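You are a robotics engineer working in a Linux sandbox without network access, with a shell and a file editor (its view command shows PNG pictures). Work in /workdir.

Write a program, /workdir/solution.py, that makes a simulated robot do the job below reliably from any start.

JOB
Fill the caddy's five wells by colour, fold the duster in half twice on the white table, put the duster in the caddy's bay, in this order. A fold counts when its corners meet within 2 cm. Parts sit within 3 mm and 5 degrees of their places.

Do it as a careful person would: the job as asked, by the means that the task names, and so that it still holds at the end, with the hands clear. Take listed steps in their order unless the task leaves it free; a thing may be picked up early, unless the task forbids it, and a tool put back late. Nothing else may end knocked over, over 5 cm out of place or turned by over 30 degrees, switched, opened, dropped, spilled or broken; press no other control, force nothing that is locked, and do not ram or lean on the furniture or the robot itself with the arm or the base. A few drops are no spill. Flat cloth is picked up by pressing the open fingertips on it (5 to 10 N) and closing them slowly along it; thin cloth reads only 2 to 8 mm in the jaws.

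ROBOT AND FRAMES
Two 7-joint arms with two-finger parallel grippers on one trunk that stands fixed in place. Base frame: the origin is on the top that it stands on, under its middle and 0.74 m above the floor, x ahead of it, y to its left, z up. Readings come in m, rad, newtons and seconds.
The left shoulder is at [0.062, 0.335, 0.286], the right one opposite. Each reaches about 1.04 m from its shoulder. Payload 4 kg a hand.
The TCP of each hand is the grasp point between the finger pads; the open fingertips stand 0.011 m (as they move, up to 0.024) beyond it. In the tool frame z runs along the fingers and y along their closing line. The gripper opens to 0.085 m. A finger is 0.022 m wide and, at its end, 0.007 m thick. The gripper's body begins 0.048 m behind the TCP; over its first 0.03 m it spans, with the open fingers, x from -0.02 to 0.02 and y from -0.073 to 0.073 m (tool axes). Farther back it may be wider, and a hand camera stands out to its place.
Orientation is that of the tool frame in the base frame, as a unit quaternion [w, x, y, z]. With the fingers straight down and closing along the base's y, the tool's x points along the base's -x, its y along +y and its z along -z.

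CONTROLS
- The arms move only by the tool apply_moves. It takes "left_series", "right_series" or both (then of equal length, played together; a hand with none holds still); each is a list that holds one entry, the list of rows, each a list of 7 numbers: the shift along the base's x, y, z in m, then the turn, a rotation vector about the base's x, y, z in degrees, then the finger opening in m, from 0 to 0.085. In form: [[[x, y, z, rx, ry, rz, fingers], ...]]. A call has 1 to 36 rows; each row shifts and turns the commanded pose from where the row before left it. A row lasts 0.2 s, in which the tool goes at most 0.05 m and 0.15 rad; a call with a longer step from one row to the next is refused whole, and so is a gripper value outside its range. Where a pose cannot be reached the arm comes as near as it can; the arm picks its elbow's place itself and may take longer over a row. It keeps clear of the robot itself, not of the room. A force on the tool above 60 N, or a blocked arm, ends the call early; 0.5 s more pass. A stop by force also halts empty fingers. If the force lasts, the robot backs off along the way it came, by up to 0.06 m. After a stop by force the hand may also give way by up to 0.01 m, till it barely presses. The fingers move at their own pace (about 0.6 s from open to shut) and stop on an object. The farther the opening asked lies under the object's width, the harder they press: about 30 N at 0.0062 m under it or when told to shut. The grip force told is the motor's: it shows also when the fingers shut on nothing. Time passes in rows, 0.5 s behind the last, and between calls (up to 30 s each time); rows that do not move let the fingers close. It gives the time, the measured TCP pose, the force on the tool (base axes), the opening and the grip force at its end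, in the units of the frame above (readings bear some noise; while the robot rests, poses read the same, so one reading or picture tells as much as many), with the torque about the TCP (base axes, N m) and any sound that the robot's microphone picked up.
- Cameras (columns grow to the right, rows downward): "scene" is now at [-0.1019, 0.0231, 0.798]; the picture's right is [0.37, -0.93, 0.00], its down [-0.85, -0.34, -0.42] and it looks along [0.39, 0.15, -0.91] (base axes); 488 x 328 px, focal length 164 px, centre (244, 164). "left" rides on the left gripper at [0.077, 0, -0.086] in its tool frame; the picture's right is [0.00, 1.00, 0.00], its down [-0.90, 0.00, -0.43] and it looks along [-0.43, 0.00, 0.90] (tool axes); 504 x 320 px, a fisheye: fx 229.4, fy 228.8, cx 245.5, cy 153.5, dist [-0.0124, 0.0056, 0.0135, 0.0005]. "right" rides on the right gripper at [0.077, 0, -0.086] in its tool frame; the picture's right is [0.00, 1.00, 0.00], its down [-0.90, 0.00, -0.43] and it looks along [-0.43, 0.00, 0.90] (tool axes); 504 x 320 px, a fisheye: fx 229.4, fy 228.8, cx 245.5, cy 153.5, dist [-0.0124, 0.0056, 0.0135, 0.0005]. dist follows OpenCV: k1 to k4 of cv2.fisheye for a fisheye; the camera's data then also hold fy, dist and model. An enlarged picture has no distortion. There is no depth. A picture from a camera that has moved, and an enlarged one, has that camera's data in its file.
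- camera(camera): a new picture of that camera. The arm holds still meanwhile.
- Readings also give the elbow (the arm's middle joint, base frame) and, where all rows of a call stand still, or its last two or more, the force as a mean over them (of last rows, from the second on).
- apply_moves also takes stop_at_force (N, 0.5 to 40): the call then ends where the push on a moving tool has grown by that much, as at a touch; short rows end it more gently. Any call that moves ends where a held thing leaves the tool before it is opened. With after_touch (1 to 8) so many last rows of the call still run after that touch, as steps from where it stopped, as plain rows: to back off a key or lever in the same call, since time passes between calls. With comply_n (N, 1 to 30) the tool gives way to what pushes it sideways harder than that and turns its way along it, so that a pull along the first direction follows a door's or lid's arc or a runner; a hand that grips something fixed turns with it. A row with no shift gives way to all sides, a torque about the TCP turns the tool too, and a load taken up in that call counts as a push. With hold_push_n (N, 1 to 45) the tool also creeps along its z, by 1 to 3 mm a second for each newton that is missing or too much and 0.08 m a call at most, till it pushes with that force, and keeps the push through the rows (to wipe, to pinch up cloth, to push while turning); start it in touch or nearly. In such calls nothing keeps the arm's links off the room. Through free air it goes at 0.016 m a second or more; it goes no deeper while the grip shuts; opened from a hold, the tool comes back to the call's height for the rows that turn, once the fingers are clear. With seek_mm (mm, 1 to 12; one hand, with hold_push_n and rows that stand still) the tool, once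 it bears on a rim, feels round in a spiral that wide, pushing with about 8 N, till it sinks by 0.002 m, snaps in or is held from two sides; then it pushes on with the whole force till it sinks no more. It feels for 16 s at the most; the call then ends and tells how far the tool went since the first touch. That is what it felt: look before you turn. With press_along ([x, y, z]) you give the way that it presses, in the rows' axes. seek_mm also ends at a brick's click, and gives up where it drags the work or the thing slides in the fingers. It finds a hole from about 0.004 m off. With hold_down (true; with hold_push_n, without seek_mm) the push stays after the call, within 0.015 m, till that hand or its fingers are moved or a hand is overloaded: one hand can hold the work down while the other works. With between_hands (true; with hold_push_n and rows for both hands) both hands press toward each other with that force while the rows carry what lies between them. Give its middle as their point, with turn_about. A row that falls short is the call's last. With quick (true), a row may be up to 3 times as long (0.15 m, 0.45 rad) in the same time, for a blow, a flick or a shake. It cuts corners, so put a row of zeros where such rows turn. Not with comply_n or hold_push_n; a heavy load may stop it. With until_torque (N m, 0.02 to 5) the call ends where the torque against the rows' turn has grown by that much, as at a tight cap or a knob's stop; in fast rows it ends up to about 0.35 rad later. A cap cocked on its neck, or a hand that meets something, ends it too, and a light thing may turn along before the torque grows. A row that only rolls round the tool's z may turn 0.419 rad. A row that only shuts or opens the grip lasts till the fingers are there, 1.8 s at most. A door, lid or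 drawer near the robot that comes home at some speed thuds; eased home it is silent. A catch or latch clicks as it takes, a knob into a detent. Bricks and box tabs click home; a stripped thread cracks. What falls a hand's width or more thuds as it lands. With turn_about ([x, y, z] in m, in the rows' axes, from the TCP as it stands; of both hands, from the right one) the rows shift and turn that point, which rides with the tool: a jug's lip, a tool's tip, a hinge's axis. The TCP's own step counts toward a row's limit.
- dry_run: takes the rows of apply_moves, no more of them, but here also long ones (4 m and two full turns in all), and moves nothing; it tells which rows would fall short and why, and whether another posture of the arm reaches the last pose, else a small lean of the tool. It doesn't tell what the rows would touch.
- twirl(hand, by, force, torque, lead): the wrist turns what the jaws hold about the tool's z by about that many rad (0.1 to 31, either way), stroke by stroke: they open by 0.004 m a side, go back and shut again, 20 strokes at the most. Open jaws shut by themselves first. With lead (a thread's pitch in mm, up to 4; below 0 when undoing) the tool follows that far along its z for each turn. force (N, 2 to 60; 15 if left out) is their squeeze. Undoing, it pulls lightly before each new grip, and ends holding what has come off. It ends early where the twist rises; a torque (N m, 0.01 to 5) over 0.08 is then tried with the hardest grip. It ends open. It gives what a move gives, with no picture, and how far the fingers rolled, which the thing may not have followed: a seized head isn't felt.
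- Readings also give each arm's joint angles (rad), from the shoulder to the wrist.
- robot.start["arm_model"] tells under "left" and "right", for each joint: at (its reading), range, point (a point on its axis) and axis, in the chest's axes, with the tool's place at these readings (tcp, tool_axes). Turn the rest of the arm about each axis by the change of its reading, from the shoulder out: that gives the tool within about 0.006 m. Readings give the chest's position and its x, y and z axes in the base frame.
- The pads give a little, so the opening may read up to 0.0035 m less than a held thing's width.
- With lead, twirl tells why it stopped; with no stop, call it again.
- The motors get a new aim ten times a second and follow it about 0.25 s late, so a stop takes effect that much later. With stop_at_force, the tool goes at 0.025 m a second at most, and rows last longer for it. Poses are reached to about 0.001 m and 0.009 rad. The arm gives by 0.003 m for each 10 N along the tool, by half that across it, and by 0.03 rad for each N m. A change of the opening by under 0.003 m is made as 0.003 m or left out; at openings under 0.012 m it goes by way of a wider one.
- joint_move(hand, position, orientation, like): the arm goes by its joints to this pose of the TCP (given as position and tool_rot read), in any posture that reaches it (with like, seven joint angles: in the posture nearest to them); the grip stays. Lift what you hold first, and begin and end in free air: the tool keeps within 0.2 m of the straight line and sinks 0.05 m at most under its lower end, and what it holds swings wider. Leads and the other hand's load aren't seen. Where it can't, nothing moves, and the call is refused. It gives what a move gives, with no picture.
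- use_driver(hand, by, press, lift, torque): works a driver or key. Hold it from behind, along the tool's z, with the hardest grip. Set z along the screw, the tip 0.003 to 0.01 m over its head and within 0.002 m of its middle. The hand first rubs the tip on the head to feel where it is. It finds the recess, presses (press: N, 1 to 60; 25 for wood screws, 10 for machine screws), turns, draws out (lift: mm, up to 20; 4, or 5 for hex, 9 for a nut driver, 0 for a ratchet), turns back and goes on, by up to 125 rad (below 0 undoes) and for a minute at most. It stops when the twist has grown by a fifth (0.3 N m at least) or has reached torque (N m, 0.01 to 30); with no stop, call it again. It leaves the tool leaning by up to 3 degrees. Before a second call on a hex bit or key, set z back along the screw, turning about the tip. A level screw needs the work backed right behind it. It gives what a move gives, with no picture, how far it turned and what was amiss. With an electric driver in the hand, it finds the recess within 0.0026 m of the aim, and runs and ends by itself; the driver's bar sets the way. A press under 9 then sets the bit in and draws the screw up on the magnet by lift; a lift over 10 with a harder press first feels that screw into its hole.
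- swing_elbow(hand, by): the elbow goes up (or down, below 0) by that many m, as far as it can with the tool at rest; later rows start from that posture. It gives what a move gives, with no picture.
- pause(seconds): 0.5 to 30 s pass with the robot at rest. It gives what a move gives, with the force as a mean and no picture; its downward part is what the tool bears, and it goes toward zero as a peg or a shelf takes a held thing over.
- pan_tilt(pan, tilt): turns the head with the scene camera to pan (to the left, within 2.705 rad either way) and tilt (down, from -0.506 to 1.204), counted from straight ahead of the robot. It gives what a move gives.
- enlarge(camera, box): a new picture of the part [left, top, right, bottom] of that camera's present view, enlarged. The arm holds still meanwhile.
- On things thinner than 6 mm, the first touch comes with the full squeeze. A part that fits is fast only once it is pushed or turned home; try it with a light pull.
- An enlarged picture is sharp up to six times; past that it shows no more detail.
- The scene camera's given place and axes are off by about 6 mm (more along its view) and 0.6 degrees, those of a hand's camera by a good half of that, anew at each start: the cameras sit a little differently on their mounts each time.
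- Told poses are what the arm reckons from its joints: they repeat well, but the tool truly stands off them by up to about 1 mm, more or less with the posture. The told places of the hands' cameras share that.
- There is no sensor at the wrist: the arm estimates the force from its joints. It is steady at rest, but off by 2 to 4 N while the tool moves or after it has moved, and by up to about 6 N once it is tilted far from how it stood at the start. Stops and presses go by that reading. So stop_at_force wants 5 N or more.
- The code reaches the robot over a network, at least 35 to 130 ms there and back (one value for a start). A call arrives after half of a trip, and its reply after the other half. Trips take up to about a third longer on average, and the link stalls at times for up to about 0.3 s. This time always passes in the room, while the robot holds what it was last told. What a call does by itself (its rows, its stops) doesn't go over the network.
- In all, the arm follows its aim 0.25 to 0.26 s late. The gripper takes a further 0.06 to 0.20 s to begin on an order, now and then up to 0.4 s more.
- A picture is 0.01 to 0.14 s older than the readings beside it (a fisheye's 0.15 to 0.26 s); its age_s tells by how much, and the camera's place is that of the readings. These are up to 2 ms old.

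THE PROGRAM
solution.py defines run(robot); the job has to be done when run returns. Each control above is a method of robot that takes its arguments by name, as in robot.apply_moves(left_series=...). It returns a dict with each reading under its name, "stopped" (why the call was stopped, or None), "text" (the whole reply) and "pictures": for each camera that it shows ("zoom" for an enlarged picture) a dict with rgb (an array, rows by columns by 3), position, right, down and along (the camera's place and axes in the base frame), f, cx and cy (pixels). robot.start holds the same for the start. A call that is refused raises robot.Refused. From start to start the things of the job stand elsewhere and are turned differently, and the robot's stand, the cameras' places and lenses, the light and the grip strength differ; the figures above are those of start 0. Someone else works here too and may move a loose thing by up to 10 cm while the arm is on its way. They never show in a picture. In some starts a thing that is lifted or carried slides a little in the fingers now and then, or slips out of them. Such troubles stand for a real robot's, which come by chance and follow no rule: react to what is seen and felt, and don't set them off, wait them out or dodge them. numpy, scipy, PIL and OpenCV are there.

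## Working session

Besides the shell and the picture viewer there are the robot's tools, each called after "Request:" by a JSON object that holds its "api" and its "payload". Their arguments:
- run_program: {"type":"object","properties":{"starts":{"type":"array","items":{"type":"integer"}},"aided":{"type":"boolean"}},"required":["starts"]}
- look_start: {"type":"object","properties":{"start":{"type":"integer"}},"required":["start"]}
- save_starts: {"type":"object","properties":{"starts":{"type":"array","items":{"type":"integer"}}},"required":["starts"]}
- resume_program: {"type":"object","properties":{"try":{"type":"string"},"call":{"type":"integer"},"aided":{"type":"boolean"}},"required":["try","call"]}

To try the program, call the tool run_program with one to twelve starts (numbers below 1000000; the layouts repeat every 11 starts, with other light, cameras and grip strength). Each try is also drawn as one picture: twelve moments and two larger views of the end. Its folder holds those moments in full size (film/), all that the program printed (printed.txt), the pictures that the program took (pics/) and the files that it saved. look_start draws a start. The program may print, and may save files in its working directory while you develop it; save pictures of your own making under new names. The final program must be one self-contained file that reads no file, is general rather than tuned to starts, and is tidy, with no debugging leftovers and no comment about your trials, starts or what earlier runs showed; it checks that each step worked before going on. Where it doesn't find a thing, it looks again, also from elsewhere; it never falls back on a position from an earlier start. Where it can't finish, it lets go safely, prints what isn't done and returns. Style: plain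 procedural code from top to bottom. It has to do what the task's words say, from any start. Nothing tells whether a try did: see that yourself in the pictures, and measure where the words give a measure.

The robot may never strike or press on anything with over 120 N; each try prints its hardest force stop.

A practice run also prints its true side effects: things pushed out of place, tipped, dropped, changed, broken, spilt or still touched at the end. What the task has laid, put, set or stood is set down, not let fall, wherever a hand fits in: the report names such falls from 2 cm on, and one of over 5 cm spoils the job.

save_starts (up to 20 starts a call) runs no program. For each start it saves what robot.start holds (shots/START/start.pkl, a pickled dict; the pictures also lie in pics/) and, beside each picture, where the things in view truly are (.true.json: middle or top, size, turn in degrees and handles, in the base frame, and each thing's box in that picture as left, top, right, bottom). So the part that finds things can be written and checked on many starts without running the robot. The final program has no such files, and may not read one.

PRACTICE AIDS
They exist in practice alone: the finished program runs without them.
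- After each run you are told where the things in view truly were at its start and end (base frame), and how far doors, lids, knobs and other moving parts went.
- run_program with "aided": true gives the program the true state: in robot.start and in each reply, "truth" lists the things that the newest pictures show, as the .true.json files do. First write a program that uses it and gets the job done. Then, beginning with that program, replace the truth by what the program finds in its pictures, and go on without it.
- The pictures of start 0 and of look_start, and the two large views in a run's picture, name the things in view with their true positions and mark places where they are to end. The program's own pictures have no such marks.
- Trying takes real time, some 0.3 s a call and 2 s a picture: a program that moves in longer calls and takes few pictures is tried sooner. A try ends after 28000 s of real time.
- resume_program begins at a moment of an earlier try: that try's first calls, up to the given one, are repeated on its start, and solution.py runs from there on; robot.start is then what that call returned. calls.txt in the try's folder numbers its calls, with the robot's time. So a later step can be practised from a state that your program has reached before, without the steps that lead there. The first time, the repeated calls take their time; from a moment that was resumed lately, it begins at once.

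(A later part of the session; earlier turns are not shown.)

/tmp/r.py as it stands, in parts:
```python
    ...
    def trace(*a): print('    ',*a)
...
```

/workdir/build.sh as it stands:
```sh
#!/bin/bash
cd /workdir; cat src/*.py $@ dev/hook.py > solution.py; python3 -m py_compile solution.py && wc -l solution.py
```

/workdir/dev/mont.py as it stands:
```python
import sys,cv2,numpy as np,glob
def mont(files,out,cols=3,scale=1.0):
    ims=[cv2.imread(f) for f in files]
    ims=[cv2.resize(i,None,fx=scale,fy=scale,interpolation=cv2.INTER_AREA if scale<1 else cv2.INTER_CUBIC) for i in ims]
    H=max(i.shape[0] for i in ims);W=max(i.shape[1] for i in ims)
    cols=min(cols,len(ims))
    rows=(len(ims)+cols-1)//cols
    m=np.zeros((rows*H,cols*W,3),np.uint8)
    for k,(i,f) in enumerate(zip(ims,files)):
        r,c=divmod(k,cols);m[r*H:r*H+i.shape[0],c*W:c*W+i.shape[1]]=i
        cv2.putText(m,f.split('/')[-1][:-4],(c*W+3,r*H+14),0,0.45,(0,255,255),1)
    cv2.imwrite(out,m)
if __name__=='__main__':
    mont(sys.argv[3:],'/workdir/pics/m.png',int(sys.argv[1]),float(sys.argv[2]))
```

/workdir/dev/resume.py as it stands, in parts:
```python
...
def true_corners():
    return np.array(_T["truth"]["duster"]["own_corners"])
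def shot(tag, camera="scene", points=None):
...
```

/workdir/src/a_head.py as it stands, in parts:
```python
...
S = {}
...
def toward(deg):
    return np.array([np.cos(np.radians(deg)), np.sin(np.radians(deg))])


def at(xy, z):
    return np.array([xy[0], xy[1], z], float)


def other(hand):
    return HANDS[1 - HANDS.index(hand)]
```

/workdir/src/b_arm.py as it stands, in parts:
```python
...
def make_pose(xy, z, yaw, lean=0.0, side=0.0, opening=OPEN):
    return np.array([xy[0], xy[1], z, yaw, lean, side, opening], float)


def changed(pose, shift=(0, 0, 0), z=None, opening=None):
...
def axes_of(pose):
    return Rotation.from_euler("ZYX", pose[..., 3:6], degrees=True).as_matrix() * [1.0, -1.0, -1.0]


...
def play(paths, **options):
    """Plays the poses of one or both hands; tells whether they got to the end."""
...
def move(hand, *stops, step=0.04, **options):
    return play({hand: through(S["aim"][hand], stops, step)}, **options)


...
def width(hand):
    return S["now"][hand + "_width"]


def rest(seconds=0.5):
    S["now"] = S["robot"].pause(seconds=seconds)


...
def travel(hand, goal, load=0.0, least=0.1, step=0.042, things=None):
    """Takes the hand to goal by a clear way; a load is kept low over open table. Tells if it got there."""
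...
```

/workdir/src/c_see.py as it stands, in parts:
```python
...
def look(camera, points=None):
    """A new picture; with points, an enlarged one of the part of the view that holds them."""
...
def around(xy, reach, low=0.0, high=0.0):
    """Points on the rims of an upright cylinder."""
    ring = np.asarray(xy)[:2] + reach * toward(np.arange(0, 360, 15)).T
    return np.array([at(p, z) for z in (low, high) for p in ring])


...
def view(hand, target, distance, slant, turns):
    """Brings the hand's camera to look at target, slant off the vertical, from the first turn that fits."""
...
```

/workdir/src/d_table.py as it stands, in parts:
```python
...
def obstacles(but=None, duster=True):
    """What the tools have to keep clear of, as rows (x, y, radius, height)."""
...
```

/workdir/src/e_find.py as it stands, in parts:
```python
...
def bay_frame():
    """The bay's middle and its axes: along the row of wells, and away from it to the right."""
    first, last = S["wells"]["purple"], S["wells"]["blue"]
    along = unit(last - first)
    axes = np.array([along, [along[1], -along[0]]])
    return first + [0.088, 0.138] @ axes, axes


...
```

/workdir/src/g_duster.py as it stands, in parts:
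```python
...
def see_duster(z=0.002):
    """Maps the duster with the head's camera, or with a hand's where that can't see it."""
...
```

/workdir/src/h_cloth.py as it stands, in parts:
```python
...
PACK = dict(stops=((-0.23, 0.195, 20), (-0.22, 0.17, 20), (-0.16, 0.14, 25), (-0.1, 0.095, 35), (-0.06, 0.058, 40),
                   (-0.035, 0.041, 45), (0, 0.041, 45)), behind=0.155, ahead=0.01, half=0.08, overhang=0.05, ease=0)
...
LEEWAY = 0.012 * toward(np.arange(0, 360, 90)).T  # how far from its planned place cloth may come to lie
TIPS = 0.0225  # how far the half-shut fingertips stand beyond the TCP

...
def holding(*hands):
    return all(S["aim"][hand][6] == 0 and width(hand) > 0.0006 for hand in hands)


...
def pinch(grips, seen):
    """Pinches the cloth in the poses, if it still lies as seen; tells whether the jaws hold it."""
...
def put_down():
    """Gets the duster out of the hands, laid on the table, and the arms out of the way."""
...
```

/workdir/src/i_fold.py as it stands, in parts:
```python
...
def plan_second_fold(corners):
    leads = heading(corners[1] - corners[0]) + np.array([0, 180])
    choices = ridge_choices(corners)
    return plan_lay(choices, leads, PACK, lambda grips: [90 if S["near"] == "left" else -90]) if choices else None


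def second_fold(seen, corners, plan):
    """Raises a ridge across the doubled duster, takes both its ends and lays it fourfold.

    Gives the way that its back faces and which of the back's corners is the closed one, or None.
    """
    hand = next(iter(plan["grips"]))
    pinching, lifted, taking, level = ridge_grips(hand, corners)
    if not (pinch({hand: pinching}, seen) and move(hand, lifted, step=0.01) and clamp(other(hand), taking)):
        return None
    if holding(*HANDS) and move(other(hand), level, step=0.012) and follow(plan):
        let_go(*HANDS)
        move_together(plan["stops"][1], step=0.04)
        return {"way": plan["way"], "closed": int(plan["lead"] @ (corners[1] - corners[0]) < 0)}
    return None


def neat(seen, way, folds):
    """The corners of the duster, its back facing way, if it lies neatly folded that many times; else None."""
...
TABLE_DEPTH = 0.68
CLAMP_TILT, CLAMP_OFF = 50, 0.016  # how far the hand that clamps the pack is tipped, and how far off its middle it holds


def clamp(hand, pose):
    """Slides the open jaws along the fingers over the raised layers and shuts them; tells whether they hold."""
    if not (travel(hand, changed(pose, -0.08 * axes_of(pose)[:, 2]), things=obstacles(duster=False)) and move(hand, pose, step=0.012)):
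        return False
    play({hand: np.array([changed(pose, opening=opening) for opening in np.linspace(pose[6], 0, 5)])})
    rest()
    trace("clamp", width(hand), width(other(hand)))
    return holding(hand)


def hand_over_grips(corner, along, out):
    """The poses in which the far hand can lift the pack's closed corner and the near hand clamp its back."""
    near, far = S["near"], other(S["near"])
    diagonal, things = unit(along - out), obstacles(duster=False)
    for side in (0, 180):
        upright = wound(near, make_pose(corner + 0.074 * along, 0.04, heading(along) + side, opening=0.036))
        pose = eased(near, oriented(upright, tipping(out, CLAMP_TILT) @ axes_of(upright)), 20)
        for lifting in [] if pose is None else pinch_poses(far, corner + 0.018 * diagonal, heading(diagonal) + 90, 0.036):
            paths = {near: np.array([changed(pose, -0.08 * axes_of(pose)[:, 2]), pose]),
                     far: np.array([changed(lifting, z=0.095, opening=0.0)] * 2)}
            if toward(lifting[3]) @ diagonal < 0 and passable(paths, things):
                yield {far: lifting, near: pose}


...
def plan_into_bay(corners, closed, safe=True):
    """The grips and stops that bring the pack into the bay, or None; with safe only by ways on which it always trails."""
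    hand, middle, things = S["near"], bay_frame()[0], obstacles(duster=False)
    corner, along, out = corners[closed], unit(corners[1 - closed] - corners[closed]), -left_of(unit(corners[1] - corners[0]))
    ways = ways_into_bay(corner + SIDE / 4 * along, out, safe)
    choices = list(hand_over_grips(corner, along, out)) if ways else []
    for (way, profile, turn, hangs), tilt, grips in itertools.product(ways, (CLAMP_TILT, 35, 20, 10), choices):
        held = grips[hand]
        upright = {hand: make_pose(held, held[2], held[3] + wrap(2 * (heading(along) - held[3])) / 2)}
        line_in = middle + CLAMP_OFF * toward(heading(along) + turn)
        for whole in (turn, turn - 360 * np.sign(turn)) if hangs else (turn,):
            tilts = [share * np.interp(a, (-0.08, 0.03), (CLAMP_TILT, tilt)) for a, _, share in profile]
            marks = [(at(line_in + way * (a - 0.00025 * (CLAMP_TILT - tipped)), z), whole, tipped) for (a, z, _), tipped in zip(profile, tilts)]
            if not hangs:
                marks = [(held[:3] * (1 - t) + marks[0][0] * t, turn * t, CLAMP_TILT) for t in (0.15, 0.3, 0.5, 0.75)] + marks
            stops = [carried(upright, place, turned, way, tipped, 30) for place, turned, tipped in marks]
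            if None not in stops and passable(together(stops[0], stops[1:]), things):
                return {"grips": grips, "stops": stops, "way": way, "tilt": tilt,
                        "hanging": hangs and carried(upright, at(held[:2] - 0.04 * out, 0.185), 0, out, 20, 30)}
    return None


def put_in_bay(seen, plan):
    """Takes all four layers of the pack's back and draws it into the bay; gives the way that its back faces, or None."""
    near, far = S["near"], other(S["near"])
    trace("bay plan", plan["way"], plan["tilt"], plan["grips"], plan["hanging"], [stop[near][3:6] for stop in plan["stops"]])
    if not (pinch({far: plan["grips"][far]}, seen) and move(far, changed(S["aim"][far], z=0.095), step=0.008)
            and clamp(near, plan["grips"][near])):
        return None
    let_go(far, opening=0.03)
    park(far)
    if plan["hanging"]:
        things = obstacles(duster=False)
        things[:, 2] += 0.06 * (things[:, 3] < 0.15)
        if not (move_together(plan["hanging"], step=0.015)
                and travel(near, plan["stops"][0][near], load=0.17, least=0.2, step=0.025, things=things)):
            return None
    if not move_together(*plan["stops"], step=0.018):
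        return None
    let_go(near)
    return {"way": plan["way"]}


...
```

```bash
cd /workdir; cat src/f_wells.py; cat dev/hook.py dev/resume.py dev/c1.py dev/c2.py dev/log.sh; cat dev/param.txt dev/states.txt
```

```text
# ---------------------------------------------------------------- filling the wells

# Leans of the tool at which a part can be stood on the table, and those that only let it be moved.
STANDING_LEANS = (35, 45, 20, 0, -20, -35, -55, -65, -75)
LYING_LEANS = (90, 75, 60, 105, 120, -90, -105, -120)
HOVER = 0.13  # at this height the fingertips pass over every part


def over_well(part, lean, z):
    """The pose over the part's well: the jaws close across the row, the wrist is on its empty end."""
    row = S["wells"]["blue"] - S["wells"]["purple"]
    return wound(S["near"], make_pose(S["wells"][part["colour"]], z, heading(row), lean, opening=0.0))


def lean_for(part):
    """The least lean at which the arm gets down to the part's well with room to spare."""
    for lean in (12, 18, 24, 30, 35, 40):
        poses = [over_well(part, lean, z) for z in (part["grip"], 0.12)]
        if posture(S["near"], poses)[2].min() > 0.06:
            return lean
    raise Stuck(f"the {part['colour']} well is out of reach")


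def tilt_toward(axis, yaw):
    return np.degrees(np.arctan2(axis[:2] @ toward(yaw), axis[2]))


def grip_pose(hand, part, foot, axis, yaw, lean):
    """The pose that grips the part; on a fallen one, the fingertips stay just off the ground."""
    place = foot + axis * part["grip"]
    if not upright(axis):
        tips = 0.0235 * np.cos(np.radians(lean)) + 0.011 * abs(np.sin(np.radians(lean)))
        place = place - 0.01 * axis + at(toward(yaw) * 0.01 * np.sin(np.radians(lean)), tips + 0.003 - part["radius"])
    opening = 2 * part["radius"] + (0.024 if upright(axis) else 0.016)
    return wound(hand, make_pose(place, place[2], yaw, lean, opening=opening))


def grips(hand, part, foot, axis, leans):
    """Poses that grip the part so that it is upright at one of the tool's leans, the clearest first."""
    outward = heading(foot[:2] - S["shoulder"][hand][:2])
    yaws = outward + np.arange(-150, 151, 15) if upright(axis) else heading(axis) + np.array([0, 180])
    things = obstacles(but=part["colour"], duster=False)
    ways = []
    for yaw, (rank, lean) in itertools.product(yaws, enumerate(leans)):
        lean += tilt_toward(axis, yaw)
        if -58 < lean < 41:
            pose = grip_pose(hand, part, foot, axis, yaw, lean)
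            path = np.array([changed(pose, (0, 0, dz)) for dz in (0, 0.04, 0.08, 0.11)])
            if posture(hand, path)[2].min() > 0.03:
                gap = min(gap_to_things(path, things), gap_to_robot(hand, path).min())
                turning = abs(pose[3] - S["aim"][hand][3]) + abs(wrap(yaw - outward)) + 25 * rank
                if gap > 0.002 and gap_to_table(path) > 0.008:
                    ways.append((min(gap, gap_to_things(path, S["heap"]) + 0.01, 0.03) - turning * 2e-5, pose))
    return [pose for _, pose in sorted(ways, key=lambda way: -way[0])]


def holds(hand, part):
    return -0.005 < width(hand) - 2 * part["radius"] < 0.003


def held_at(hand, pose=None):
    """Foot and axis of the part in the jaws, as the hand stands or would stand at pose."""
    pose = measured(hand) if pose is None else pose
    return pose[:3] + axes_of(pose) @ S["held"][0], axes_of(pose) @ S["held"][1]


def look_closely(hand, part):
    """Measures the part anew from where the hand stands; tells how far it is off, or None if it's gone."""
    colour = part["colour"]
    foot, axis = S["loose"][colour]
    middle = foot + axis * middle_of(part)
    pic = look(hand, around(middle, 0.045 if upright(axis) else 0.06, 0, part["height"]))
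    if upright(axis):
        score, foot, axis = find_part(pic, part, foot, 0.05)
    else:
        tilt = np.degrees(np.arccos(axis[2]))
        u, score = climb(lambda u: overlap(pic, part, *placed(part, at(u, middle[2]), u[2], tilt)),
                         [*middle[:2], heading(axis)], [0.003, 0.003, 4])
        foot, axis = placed(part, at(u, middle[2]), u[2], tilt)
    trace("close", colour, score, foot, axis)
    if score > 0.62:
        S["loose"][colour] = foot, axis
        return np.linalg.norm(foot + axis * middle_of(part) - middle)
    score, foot, axis = find_part(look(hand), part, middle, 0.25)
    trace("wide", colour, score, foot, axis)
    if score > 0.35:
        S["loose"][colour] = foot, axis
    else:
        S["ruled out"].append(middle[:2])
        del S["loose"][colour]
    return None


def take(hand, part, poses):
    """Looks at the part from close by and grips it in one of the poses; tells whether the jaws hold it."""
    colour = part["colour"]
    was_upright = upright(S["loose"][colour][1])
    pose = next((pose for pose in poses[:4] if travel(hand, changed(pose, z=HOVER), least=HOVER)), None)
    if pose is None:
        return False
    rest()
    note_parts(look(hand), pose, 0.25, but=colour)
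    off = look_closely(hand, part)
    if off is None or off > 0.025 or upright(S["loose"][colour][1]) != was_upright:
        return False
    foot, axis = S["loose"][colour]
    yaw = pose[3] if was_upright else pose[3] + wrap(2 * (heading(axis) - pose[3])) / 2
    pose = grip_pose(hand, part, foot, axis, yaw, pose[4])
    above = changed(pose, z=HOVER)
    if gap_to_things(np.linspace(above, pose, 5), obstacles(but=colour, duster=False)) < 0:
        return False
    S["aim"][hand] = measured(hand)
    down = move(hand, above, changed(pose, z=part["height"] + 0.03)) and move(hand, pose, pose, stop_at_force=12)
    rest()
    if down and was_upright:
        pic = look(hand, around(foot, 0.03, 0, part["height"]))
        xy, score = climb(lambda u: overlap(pic, part, at(u, foot[2]), UP), foot[:2], [0.002, 0.002])
        trace("between", score, xy - foot[:2])
        down = score > 0.5 and np.linalg.norm(xy - foot[:2]) < 0.005
    if down:
        move(hand, changed(pose, opening=2 * part["radius"] + 0.004), changed(pose, opening=0.0))
        rest()
    trace("grip", down, width(hand), measured(hand)[:3] - pose[:3])
    if not (down and holds(hand, part)):
        grip(hand, pose[6])
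        move(hand, changed(S["aim"][hand], z=above[2]))
        return False
    axes = measured_axes(hand)
    S["held"] = axes.T @ (foot - S["now"][hand + "_position"]) * [1, 0, 1], unit(axes.T @ axis * [1, 0, 1])
    del S["loose"][colour]
    S["ruled out"].clear()
    return True


def lowest_hang(part):
    """How far under the TCP the part's foot may slide before the jaws lose it."""
    return max(top for top, radius, _, _ in part["shape"] if radius > 850 * part["radius"]) / 1000 + 0.005


def lost(hand, part):
    """Tells whether the part has left the jaws, and if so looks where it has come to rest."""
    if holds(hand, part):
        return False
    trace("slipped", part["colour"], measured(hand))
    now = S["aim"][hand]
    move(hand, changed(now, opening=0.06), changed(now, z=max(now[2], 0.16), opening=0.06))
    rest(1.5)
    note_parts(look(hand), now, 0.3)
    return True


def refit_held(hand, part):
    """Measures how the part has slid and turned in the jaws; tells whether it still sits well."""
    foot, axis = held_at(hand)
    now, axes = measured(hand), measured_axes(hand)
    pic = look(hand, np.concatenate([around(p, 0.03, p[2], p[2]) for p in (foot - 0.04 * axis, foot + part["height"] * axis)]))

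    def moved(u):
        turn = Rotation.from_rotvec(axes[:, 1] * np.radians(u[1])).as_matrix()
        return now[:3] + turn @ (foot - axis * u[0] - now[:3]), turn @ axis

    def match(u):
        return overlap(pic, part, *moved(u)) - 0.002 * abs(u[1])

    start = max(itertools.product(np.arange(0, 0.045, 0.005), range(-30, 31, 10)), key=match)
    u, score = climb(match, start, [0.002, 3])
    trace("held", u, score, match([0, 0]))
    slid_only = abs(u[1]) < 4
    foot, axis = moved([u[0], 0] if slid_only else u)
    S["held"] = axes.T @ (foot - now[:3]), axes.T @ axis
    return slid_only and u[0] < 0.016


def carry(hand, part, goal):
    """Takes the part in the jaws to goal, low and slowly; tells whether it is still there."""
    hang, now = lowest_hang(part), S["aim"][hand]
    move(hand, changed(now, z=max(now[2] + 0.02, hang + 0.012)), step=0.02)
    for _ in range(2):
        if holds(hand, part) and travel(hand, goal, load=hang, least=hang + 0.012, step=0.025):
            break
    rest()
    if lost(hand, part):
        return False
    if np.abs(S["aim"][hand] - goal)[:3].max() > 0.02:
        raise Stuck(f"there is no clear way for the {part['name']}")
    return True


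def draw_from_wall(part):
    """Rolls a part that lies against a wall of the caddy away from it, between open fingers just over the wall."""
    hand = S["near"]
    foot, axis = S["loose"][part["colour"]]
    middle, inward = foot + axis * middle_of(part), toward(heading(axis) + 90)
    inward = inward * np.sign(inward @ (bay_frame()[0] - middle[:2])) * (1 if ground(middle) else -1)
    for lean, turn in itertools.product((0, 15, -15, 30, -30), (0, 180)):
        pose = grip_pose(hand, part, foot, axis, heading(axis) + turn, lean)
        pose[2] += WELL_TOP - ground(middle) - 0.0015
        path = np.array([changed(pose, z=HOVER), pose, changed(pose, inward * 0.05)])
        if fits(hand, path, S["tall"]) and travel(hand, path[0], least=HOVER):
            if move(hand, changed(pose, (0, 0, 0.02))) and move(hand, pose, stop_at_force=8):
                move(hand, path[2], step=0.004, stop_at_force=15)
            rest(1.0)
            move(hand, changed(S["aim"][hand], z=HOVER))
            return True
    return False


def release(hand, part):
    grip(hand, 2 * part["radius"] + 0.014)
    move(hand, changed(S["aim"][hand], z=max(S["aim"][hand][2], part["height"] + 0.05)))


def free_spots(near):
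    """Places on the open table, the roomiest and nearest first."""
    spots = np.array(list(itertools.product(np.arange(0.16, S["edge"] - 0.1, 0.04), np.arange(-0.24, 0.25, 0.04))))
    things = obstacles()
    room = (np.linalg.norm(spots[:, None] - things[:, :2], axis=2) - things[:, 2]).min(1)
    cost = np.linalg.norm(spots - near[:2], axis=1) - 5 * np.minimum(room, 0.08)
    return [spots[k] for k in np.argsort(cost) if room[k] > 0.035]


def choose_grip(part, foot, axis):
    """The hand and poses that bring the part furthest: to its well, else upright, else to another place."""
    hands = (S["near"], other(S["near"]))
    options = [("well", hands[0], [lean_for(part)])] if upright(axis) else []
    options += [(aim, hand, leans) for aim, leans in (("stand", STANDING_LEANS), ("lay", LYING_LEANS)) for hand in hands]
    for aim, hand, leans in options:
        poses = grips(hand, part, foot, axis, leans)
        if poses:
            return aim, hand, poses
    return None, None, []


def set_aside(hand, part, stand):
    """Sets the part in the jaws down on the open table, upright or flat, where it is better to take."""
    now = measured(hand)
    tilt = tilt_toward(held_at(hand)[1], now[3])
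    lean = now[4] - tilt + (0 if stand else 90 * np.sign(tilt))
    things = obstacles()
    for spot, turn in itertools.product(free_spots(now), sorted(range(-150, 151, 30), key=abs)):
        pose = wound(hand, make_pose(spot, 0, heading(spot - S["shoulder"][hand][:2]) + turn, lean, opening=0.0))
        foot, axis = held_at(hand, pose)
        pose[:3] += at(spot, 0 if stand else part["radius"]) - foot
        foot, axis = held_at(hand, pose)
        path = np.array([changed(pose, (0, 0, dz), opening=0.06) for dz in (0, 0.05, 0.1)])
        next_leans = [lean_for(part)] if stand else STANDING_LEANS
        if fits(hand, path, things) and gap_to_table(path) > 0.008 and grips(S["near"], part, foot, axis, next_leans):
            break
    else:
        raise Stuck(f"there is no room to set the {part['name']} down")
    if carry(hand, part, changed(pose, z=max(pose[2] + 0.03, lowest_hang(part) + 0.015))):
        refit_held(hand, part)
        pose[4] -= np.clip(tilt_toward(held_at(hand)[1], pose[3]), -25, 25) if stand else 0
        foot, axis = held_at(hand, pose)
        pose[2] += (0 if stand else part["radius"]) - foot[2]
        foot, axis = held_at(hand, pose)
        move(hand, changed(pose, z=max(pose[2] + 0.012, S["aim"][hand][2])), changed(pose, (0, 0, 0.012)), step=0.02)
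        move(hand, changed(pose, (0, 0, -0.01)), step=0.003, stop_at_force=6)
        release(hand, part)
        S["loose"][part["colour"]] = foot, axis


def seated(pic, part):
    """Whether the picture shows the part standing on its well's floor."""
    wall = part["radius"] * 1000 + 4.5
    sunk = dict(part, shape=((18, wall, wall, LABEL),) + tuple(row for row in part["shape"] if row[0] > 18))
    well = S["wells"][part["colour"]]
    down, perched = (overlap(pic, sunk, at(well, z), UP) for z in (WELL_FLOOR, WELL_FLOOR + 0.012))
    trace("seated", down, perched)
    return down > max(perched, 0.55)


def follow_well(part):
    """Measures the part's well from over it and moves the others with it; tells whether it was where expected."""
    hand, well = S["near"], S["wells"][part["colour"]]
    xy, score = find_well(look(hand, around(well, 0.035, 0, WELL_TOP)), part, well, 0.012)
    trace("well", score, xy, xy - well)
    if score > 0.25:
        S["wells"] = {colour: place + xy - well for colour, place in S["wells"].items()}
        return True
    move(hand, changed(S["aim"][hand], z=0.22), step=0.025)
    rest()
    refind_wells(look(hand))
    return False


def put_in_well(part):
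    """Carries the part in the jaws to its well and sets it in."""
    hand, colour = S["near"], part["colour"]
    lean = measured(hand)[4] - tilt_toward(held_at(hand)[1], measured(hand)[3])
    for _ in range(3):
        if not carry(hand, part, over_well(part, lean, lowest_hang(part) + WELL_TOP + 0.025)):
            return
        ready = follow_well(part)
        if ready:
            break
    if not (refit_held(hand, part) and ready):
        set_aside(hand, part, True)
        return
    well = S["wells"][colour]
    S["aim"][hand] = measured(hand)
    above = changed(S["aim"][hand], at(well, WELL_TOP + 0.012) - held_at(hand)[0])
    move(hand, above, above, step=0.02)
    if lost(hand, part):
        return
    for _ in range(3):
        off = well - held_at(hand)[0][:2]
        trace("above", off)
        if np.linalg.norm(off) < 0.0004:
            break
        move(hand, changed(S["aim"][hand], (*off * 0.8, -0.002)))
    move(hand, changed(S["aim"][hand], (0, 0, WELL_FLOOR - held_at(hand)[0][2])), step=0.003, stop_at_force=7)
    trace("down", held_at(hand)[0] - at(well, 0), S["now"]["stopped"], S["now"][hand + "_force"])
    for search in ({}, {"seek_mm": 4}):
        if held_at(hand)[0][2] > 0.014 and holds(hand, part):
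            play({hand: np.array([S["aim"][hand]] * 3)}, hold_push_n=8, press_along=[0, 0, -1], **search)
            trace("push", search, held_at(hand)[0] - at(well, 0), S["now"]["text"][-200:])
    if held_at(hand)[0][2] > 0.017 and holds(hand, part):
        set_aside(hand, part, True)
        return
    well = held_at(hand)[0][:2]
    release(hand, part)
    rest()
    S["wells"][colour] = well
    if seated(look(hand, around(well, 0.04, 0, part["height"] + 0.02)), part):
        S["filled"].add(colour)
    else:
        S["loose"][colour] = placed(part, at(well, 0.04), 0, 30)


def fill_wells():
    for part in PARTS:
        colour = part["colour"]
        for _ in range(10):
            if colour not in S["loose"]:
                survey([part])
            if colour not in S["loose"]:
                S["ruled out"].clear()
                continue
            if not upright(S["loose"][colour][1]) and not study_fallen(part):
                del S["loose"][colour]
                continue
            aim, hand, poses = choose_grip(part, *S["loose"][colour])
            trace("plan", colour, aim, hand)
            if aim is None:
                if not draw_from_wall(part):
                    raise Stuck(f"the {part['name']} can't be gripped where it is")
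                continue
            park(other(hand))
            if take(hand, part, poses):
                if aim == "well":
                    put_in_well(part)
                else:
                    set_aside(hand, part, aim == "stand")
            if colour in S["filled"]:
                survey([])
                break
        else:
            raise Stuck(f"the {part['name']} did not get into its well")




# ---- practice only
import time as _time
_LOG = open("log.txt", "w")
_T = {"t": 0, "n": 0, "truth": {}, "t0": _time.time()}
np.set_printoptions(precision=4, suppress=True, linewidth=200)
def trace(*a):
    print("[%d %.0fs]" % (_T["n"], _T["t"]), *[round(float(x), 4) if isinstance(x, (float, np.floating)) else x for x in a], file=_LOG, flush=True)
class _Robot:
    def __init__(self, robot):
        self._r = robot; self.start = robot.start; self.Refused = robot.Refused
        self._see(robot.start)
    def _see(self, r):
        _T["t"] = r.get("time_s", _T["t"])
        for t in r.get("truth", []) or []:
            old = _T["truth"].get(t["name"])
            _T["truth"][t["name"]] = t
    def __getattr__(self, name):
        def call(**kw):
            try:
                r = getattr(self._r, name)(**kw)
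            except self._r.Refused as e:
                trace("REFUSED", name, str(e)[:300]); raise
            _T["n"] += 1
            self._see(r)
            if name == "dry_run":
                if "fall short" in r["text"]: trace("DRY", r["text"][:200])
            elif r.get("stopped") and "stop_at_force" not in kw: trace("STOP", name, r["stopped"][:150])
            elif name == "apply_moves":
                extra = [l for l in r["text"].split("\n") if "short" in l or "sound" in l or "heard" in l]
                if extra: trace("NOTE", extra)
            if name in ("camera", "enlarge") and "truth" in r:
                import json
                with open("truth.jsonl", "a") as f: f.write(json.dumps({"n": _T["n"], "t": _T["t"], "pos": [float(x) for x in list(r["pictures"].values())[0]["position"]], "truth": r["truth"]}) + "\n")
            return r
        return call
def dump(name):
    import pickle
    def slim(p): return {k: v for k, v in p.items() if k not in ("hsv", "balanced") and k not in HUES}
    d = {k: v for k, v in S.items() if k not in ("robot", "landmarks", "head saw")}
    d["lens"] = {k: slim(v) for k, v in S["lens"].items()}
    d["calls"] = _T["n"]
    pickle.dump(d, open(name + ".pkl", "wb"))
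def _note(tag, pic):
    import pickle
    _T["k"] = _T.get("k", 0) + 1
    cv2.imwrite("s%02d_%s.png" % (_T["k"], tag), pic["rgb"][:, :, ::-1])
    t = _T["truth"].get("duster", {})
    c = np.array(t.get("own_corners", np.zeros((4, 3)))); d = np.linalg.norm(c[:, None] - c, axis=2)
    trace("TRUE", _T["k"], tag, (c * 1000).round().astype(int).tolist(), t.get("lies_open"), "dist", np.sort(d[np.triu_indices(4, 1)] * 1000).round().astype(int).tolist())
    pickle.dump((tag, {k: v for k, v in pic.items() if k not in ("hsv", "balanced") and k not in HUES}, t, S["white"].get(pic["camera"])), open("s%02d.pk" % _T["k"], "wb"))
_map_duster = map_duster
def map_duster(pic, spots, z):
    _note("seen", pic); dump("at%d" % _T["n"]); return _map_duster(pic, spots, z)
_run = run
def run(robot):
    try:
        _run(_Robot(robot))
    finally:
        dump("end")
        trace("END wall", _time.time() - _T["t0"], "cpu", _time.process_time())

# ---- practice only: go on from a saved state
def restore(robot):
    import glob, pickle
    for f in ["/workdir/runs/" + r for r in open("/workdir/dev/states.txt").read().split()]:
        try: d = pickle.load(open(f, "rb"))
        except Exception: continue
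        n = d.get("now")
        if n and abs(n["time_s"] - robot.start["time_s"]) < 4 and all(np.allclose(n[h + "_position"], robot.start[h + "_position"], atol=0.002) for h in HANDS):
            S.clear(); S.update(d); S["robot"] = robot; S["now"] = robot.start
            _T["n"] = d["calls"]; trace("restored", f)
            return
    raise RuntimeError("no state at %s" % robot.start["time_s"])
def run(robot):
    restore(robot)
    try:
        experiment()
    except Stuck as trouble:
        print("Not done:", trouble)
def true_corners():
    return np.array(_T["truth"]["duster"]["own_corners"])
def shot(tag, camera="scene", points=None):
    if points is None and camera == "scene": points = [[x, y, 0] for x in (0.03, 0.5) for y in (-0.33, 0.33)]
    pic = look(camera, points)
    _T["k"] = _T.get("k", 0) + 1
    cv2.imwrite("s%02d_%s.png" % (_T["k"], tag), pic["rgb"][:, :, ::-1])
    t = _T["truth"].get("duster", {})
    trace("shot", _T["k"], tag, t.get("own_corners"), t.get("lies_open"), t.get("top_z"))
    import pickle
    pickle.dump((tag, {k: v for k, v in pic.items() if k not in ("hsv", "balanced")}, t, S["white"].get(camera)), open("s%02d.pk" % _T["k"], "wb"))
    return pic
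def adopt(robot, f):
    import pickle
    d = pickle.load(open("/workdir/runs/" + f + "/end.pkl", "rb"))
    S.clear(); S.update(d); S["robot"] = robot; S["now"] = robot.start
    rest()
    for h in HANDS:
        S["aim"][h] = make_pose((0, 0), 0, 0, opening=S["now"][h + "_width"] if S["now"][h + "_width"] > 0.012 and S["now"][h + "_grip_force"] < 5 else 0.0); resync(h)
def run(robot):
    names = open("/workdir/dev/states.txt").read().split()
    if names[0] == "adopt": adopt(robot, names[1])
    else: restore(robot)
    try:
        experiment()
    except Stuck as trouble:
        print("Not done:", trouble)
def experiment():
    fold_duster()
def tell(tag):
    look("scene"); c = true_corners() * 1000; d = np.linalg.norm(c[:, None] - c, axis=2)
    trace(tag, (c - c[1] * [1, 1, 0]).round().astype(int).tolist(), "0-1", (c[0] - c[1]).round().astype(int).tolist(), "3-2", (c[3] - c[2]).round().astype(int).tolist(), int(d.max()), width("left"), width("right"))
P = eval(open("/workdir/dev/param.txt").read())
_rg = ridge_grips
def ridge_grips(hand, corners):
    a, b, c, d = _rg(hand, corners)
    return changed(a, (0, P["dA"])), changed(b, (0, P["dA"], P["dl"])), changed(c, (0, P["dB"], P["dz"])), changed(d, (0, P["dB"], P["dl"] + P["lev"]))
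if "pack" in P: PACK["stops"] = P["pack"]
def experiment():
    seen = see_duster(0.005); corners = neat(seen, toward(180), 1); plan = plan_second_fold(corners)
    second_fold(seen, corners, plan); put_down(); tell("free"); shot("pack", "scene", around([0.31, 0], 0.13))
#!/bin/bash
# usage: log.sh dir [from-pattern]
sed 's/array//g; s/np.float64//g; s/np.float32//g; s/[()]//g; s/  */ /g; s/\(\.[0-9][0-9][0-9][0-9]\)[0-9]*/\1/g' /workdir/runs/$1/log.txt | sed -n "/${2:-.}/,\$p" | grep -v -e "${3:-XXXX}" | cut -c1-${4:-210}
dict(dA=-0.005,dB=0.0,dl=-0.012,dz=-0.003,lev=0.0)
051_start4/at423.pkl
```

```bash
cd /workdir; python3 - <<'E'
import re
p='src/i_fold.py'; s=open(p).read()
old=s[s.index('def clamp(hand, pose):'):s.index('def hand_over_grips')]
s=s.replace(old,'')
new='''def clamp(hand, pose, deeper):
    """Slides the open jaws over the raised layers and shuts them, by steps deeper till all four are in; tells whether they hold."""
    if not travel(hand, changed(pose, -0.08 * axes_of(pose)[:, 2]), things=obstacles(duster=False)):
        return False
    for steps in range(3):
        there = changed(pose, steps * deeper)
        if not move(hand, changed(S["aim"][hand], opening=pose[6]), there, step=0.012):
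            return False
        play({hand: np.array([changed(there, opening=opening) for opening in np.linspace(pose[6], 0, 5)])})
        rest()
        trace("clamp", width(hand), width(other(hand)))
        if width(hand) > FOUR_LAYERS:
            break
    return holding(hand)


'''
s=s.replace('def ridge_grips(hand, corners):',new+'def ridge_grips(hand, corners):')
s=s.replace('''    if not (pinch({hand: pinching}, seen) and move(hand, lifted, step=0.01) and clamp(other(hand), taking)):''','''    deeper = at(0.012 * toward(pinching[3]), -0.004)
    if not (pinch({hand: pinching}, seen) and move(hand, lifted, step=0.01) and clamp(other(hand), taking, deeper)):''')
s=s.replace('''and clamp(near, plan["grips"][near])):''','''and clamp(near, plan["grips"][near], plan["deeper"])):''')
s=s.replace('''"way": way, "tilt": tilt,''','''"way": way, "tilt": tilt, "deeper": -0.007 * out,''')
s=s.replace('make_pose(corner + 0.074 * along, 0.04,','make_pose(corner + 0.074 * along - 0.008 * out, 0.04,')
s=s.replace('corner + 0.018 * diagonal','corner + 0.022 * diagonal')
s=s.replace('CLAMP_TILT, CLAMP_OFF = 50, 0.016','CLAMP_TILT, CLAMP_OFF = 50, 0.02')
open(p,'w').write(s)
p='src/h_cloth.py'; s=open(p).read()
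s=s.replace('''TIPS = 0.0225 ''','''FOUR_LAYERS = 0.0035  # the least that the jaws read on them
TIPS = 0.0225 ''')
open(p,'w').write(s)
E
cat > dev/c2.py <<'E'
def tell(tag):
    look("scene"); c = true_corners() * 1000; d = np.linalg.norm(c[:, None] - c, axis=2)
    trace(tag, (c - c[1] * [1, 1, 0]).round().astype(int).tolist(), "0-1", (c[0] - c[1]).round().astype(int).tolist(), "3-2", (c[3] - c[2]).round().astype(int).tolist(), int(d.max()), width("left"), width("right"))
P = eval(open("/workdir/dev/param.txt").read())
_rg = ridge_grips
def ridge_grips(hand, corners):
    a, b, c, d = _rg(hand, corners)
    return changed(a, (0, P["dA"])), changed(b, (0, P["dA"], P["dl"])), changed(c, (0, P["dB"], P["dz"])), changed(d, (0, P["dB"], P["dl"] + P["lev"]))
if "pack" in P: PACK["stops"] = P["pack"]
def experiment():
    seen = see_duster(0.005); corners = neat(seen, toward(180), 1); plan = plan_second_fold(corners); trace(corners)
    laid = second_fold(seen, corners, plan); put_down(); tell("free"); shot("pack", "scene", around([0.31, 0], 0.13))
    if P.get("bay"):
        seen = see_duster(0.008); corners = neat(seen, laid["way"], 2); plan = plan_into_bay(corners, laid["closed"])
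        put_in_bay(seen, plan)
        view(S["near"], at(bay_frame()[0], 0), 0.33, 10, (0, 30, -30, 60, -60))
        shot("bay", S["near"], around(bay_frame()[0], 0.15)); tell("bay")
E
echo 'dict(dA=0.002,dB=0.0,dl=0.0,dz=0.0,lev=0.0,bay=1)' > dev/param.txt; ./build.sh dev/resume.py dev/c2.py; dev/log.sh 051_start4 "wells" | tail -40
```

```text
2293 solution.py
```

Request:
{"api": "resume_program", "payload": {"try": "051_start4", "call": 423, "aided": true}}

```text
start 4: the program ran to its end; ended at 878 s after 64 calls; force stops 0; side effects: none; picture: runs/056_start4/film.png
truly, at the start (base frame, m): glue stick middle [0.225, -0.04, 0.046], turned -166.0 degrees; oil bottle middle [0.364, 0.069, 0.044], turned -101.0 degrees; nozzle tube middle [0.066, -0.2, 0.031], turned 100.0 degrees; paste bottle middle [0.392, -0.232, 0.035], turned -137.0 degrees; grease pot middle [0.186, 0.043, 0.025], turned 23.0 degrees; duster middle [0.295, 0.25, 0.021], its own corners [[0.33, 0.265, 0.001], [0.254, 0.355, 0.001], [0.351, 0.279, 0.001], [0.233, 0.133, 0.001]], 24% lying open; white table top [0.14, 0.25, 0.0], turned -90.0 degrees; caddy's bay top [0.323, 0.575, 0.004], turned -90.0 degrees; care caddy middle [0.29, 0.575, 0.011], turned 90.0 degrees
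truly, at the end (base frame, m): glue stick middle [0.189, 0.484, 0.05], turned -10.0 degrees; oil bottle middle [0.189, 0.527, 0.048], turned -32.0 degrees; nozzle tube middle [0.189, 0.569, 0.035], turned 159.0 degrees; paste bottle middle [0.188, 0.609, 0.039], turned -48.0 degrees; grease pot middle [0.188, 0.655, 0.029], turned 134.0 degrees; duster middle [0.34, 0.578, 0.01], its own corners [[0.427, 0.521, 0.016], [0.427, 0.514, 0.022], [0.423, 0.51, 0.023], [0.404, 0.528, 0.013]], 27% lying open; white table top [0.14, 0.25, 0.0], turned -90.0 degrees; caddy's bay top [0.325, 0.573, 0.004], turned -90.0 degrees; care caddy middle [0.293, 0.573, 0.011], turned 90.0 degrees
```

```bash
cd /workdir; dev/log.sh 056_start4; python3 dev/mont.py 2 1 runs/056_start4/s*_pack.png runs/056_start4/s*_bay.png
```

```text
[423 739s] restored /workdir/runs/051_start4/at423.pkl
[425 739s] TRUE 1 seen [[376, 153, 2], [379, 149, 1], [363, -164, 5], [366, -156, 7]] 0.51 dist [5, 9, 305, 309, 313, 317]
[425 739s] neat 1 [0.312 0.151 0.3165 0.1516] 0.5077
[425 739s] plan 0.0284 2.344 [0. 1.] [0.315 0.0725] {'right': [176.8167, 10. , 0. ], 'left': [-3.1833, 7. , 0. ]}
[425 739s] [[ 0.2254 0.1576]
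 [ 0.2126 -0.1541]
 [ 0.3632 -0.1647]
 [ 0.3769 0.1514]]
[429 748s] unmoved 0 7233
[433 755s] pinched ['right', 0.0267, 0.004]
[439 773s] clamp 0.0048 0.0036
[444 784s] laid True [0.0036, 0.0044]
[457 813s] free [[-2, 8, 1], [0, 0, 3], [3, -1, 6], [7, 12, 9]] 0-1 [-2, 8, -2] 3-2 [4, 13, 3] 15 0.022 0.022
[458 813s] shot 2 pack [[0.381, -0.072, 0.001], [0.383, -0.08, 0.003], [0.386, -0.081, 0.006], [0.39, -0.068, 0.009]] 0.27 0.02
[460 813s] TRUE 3 seen [[381, -72, 1], [383, -80, 3], [386, -81, 6], [390, -68, 9]] 0.27 dist [4, 8, 11, 13, 14, 15]
[460 813s] neat 2 [0.1545 0.1555 0.1642 0.1643] 0.2654
[460 813s] bay plan [0.0015 1. ] 50 {'right': [ 0.2514, 0.0664, 0.025 , 135. , 0. , 0. , 0.036 ], 'left': [ 0.3124, 0.074 , 0.04 , 0. , 10. , -50. , 0.036 ]} False [[ -0.0391, 0.0561, -50. ], [ -0.0474, 0.0462,
[464 820s] unmoved 0 4644
[468 832s] pinched ['right', 0.0276, 0.004]
[474 853s] clamp 0.004 0.0016
[486 878s] shot 4 bay [[0.427, 0.521, 0.016], [0.427, 0.514, 0.022], [0.423, 0.51, 0.023], [0.404, 0.528, 0.013]] 0.27 0.043
[487 878s] bay [[0, 7, 16], [0, 0, 22], [-4, -4, 23], [-23, 14, 13]] 0-1 [0, 7, -6] 3-2 [-19, 18, -10] 28 0.0852 0.0296
[487 878s] END wall 401.7419 cpu 1.3778
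```

View /workdir/pics/m.png

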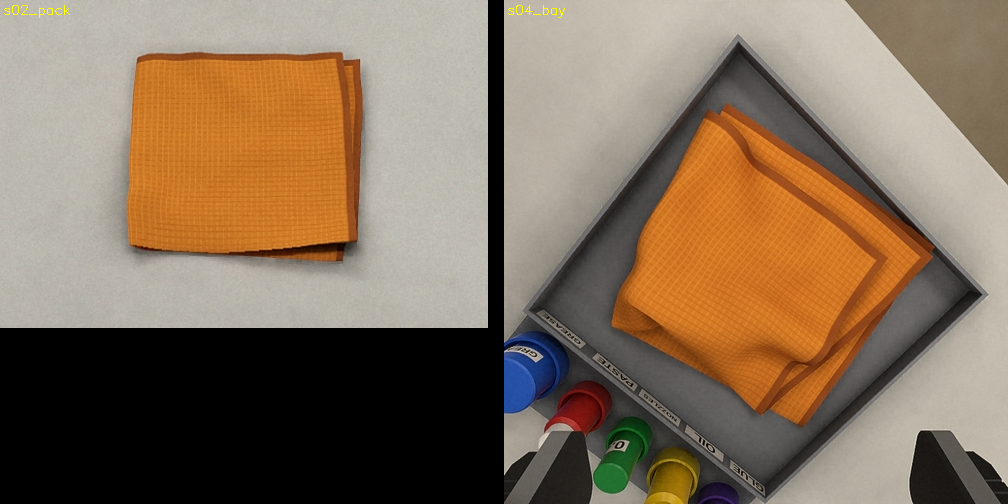

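```bash
cd /workdir; ls runs/056_start4/film runs/056_start4/pics; cat runs/056_start4/calls.txt | tail -45 | cut -c1-150; python3 dev/mont.py 4 0.8 runs/056_start4/film/*
```

```text
runs/056_start4/film:
00_739s.png
01_739s.png
02_778s.png
03_778s.png
04_813s.png
05_813s.png
06_858s.png
07_858s.png
08_878s.png
09_878s.png
10_878s.png
11_878s.png

runs/056_start4/pics:
476_zoom.json
476_zoom.png
477_zoom.json
477_zoom.png
478_zoom.json
478_zoom.png
482_zoom.json
482_zoom.png
511_scene.json
511_scene.png
512_zoom.json
512_zoom.png
513_zoom.json
513_zoom.png
514_zoom.json
514_zoom.png
518_zoom.json
518_zoom.png
541_zoom.json
541_zoom.png
542_scene.json
542_scene.png
443 783.1 s apply_moves
444 784.2 s pause
445 785.7 s apply_moves
446 787.1 s apply_moves
447 790.1 s apply_moves
448 791.2 s pause
449 793.5 s apply_moves
450 794.9 s apply_moves
451 797.2 s apply_moves
452 798.5 s apply_moves
453 798.6 s dry_run
454 804.1 s apply_moves
455 805.7 s apply_moves
456 812.9 s joint_move
457 813.0 s camera
458 813.0 s enlarge
459 813.1 s enlarge
460 813.2 s enlarge
461 813.3 s dry_run
462 819.5 s apply_moves
463 820.5 s apply_moves
464 820.5 s enlarge
465 821.5 s apply_moves
466 823.4 s apply_moves
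467 830.6 s apply_moves
468 831.7 s pause
469 834.0 s apply_moves
470 834.1 s dry_run
471 838.0 s apply_moves
472 840.2 s apply_moves
473 851.7 s apply_moves
474 852.8 s pause
475 854.3 s apply_moves
476 855.7 s apply_moves
477 857.7 s apply_moves
478 862.5 s joint_move
479 866.9 s apply_moves
480 871.1 s apply_moves
481 872.4 s apply_moves
482 873.9 s apply_moves
483 874.0 s dry_run
484 877.1 s apply_moves
485 878.2 s pause
486 878.2 s enlarge
487 878.3 s camera
```

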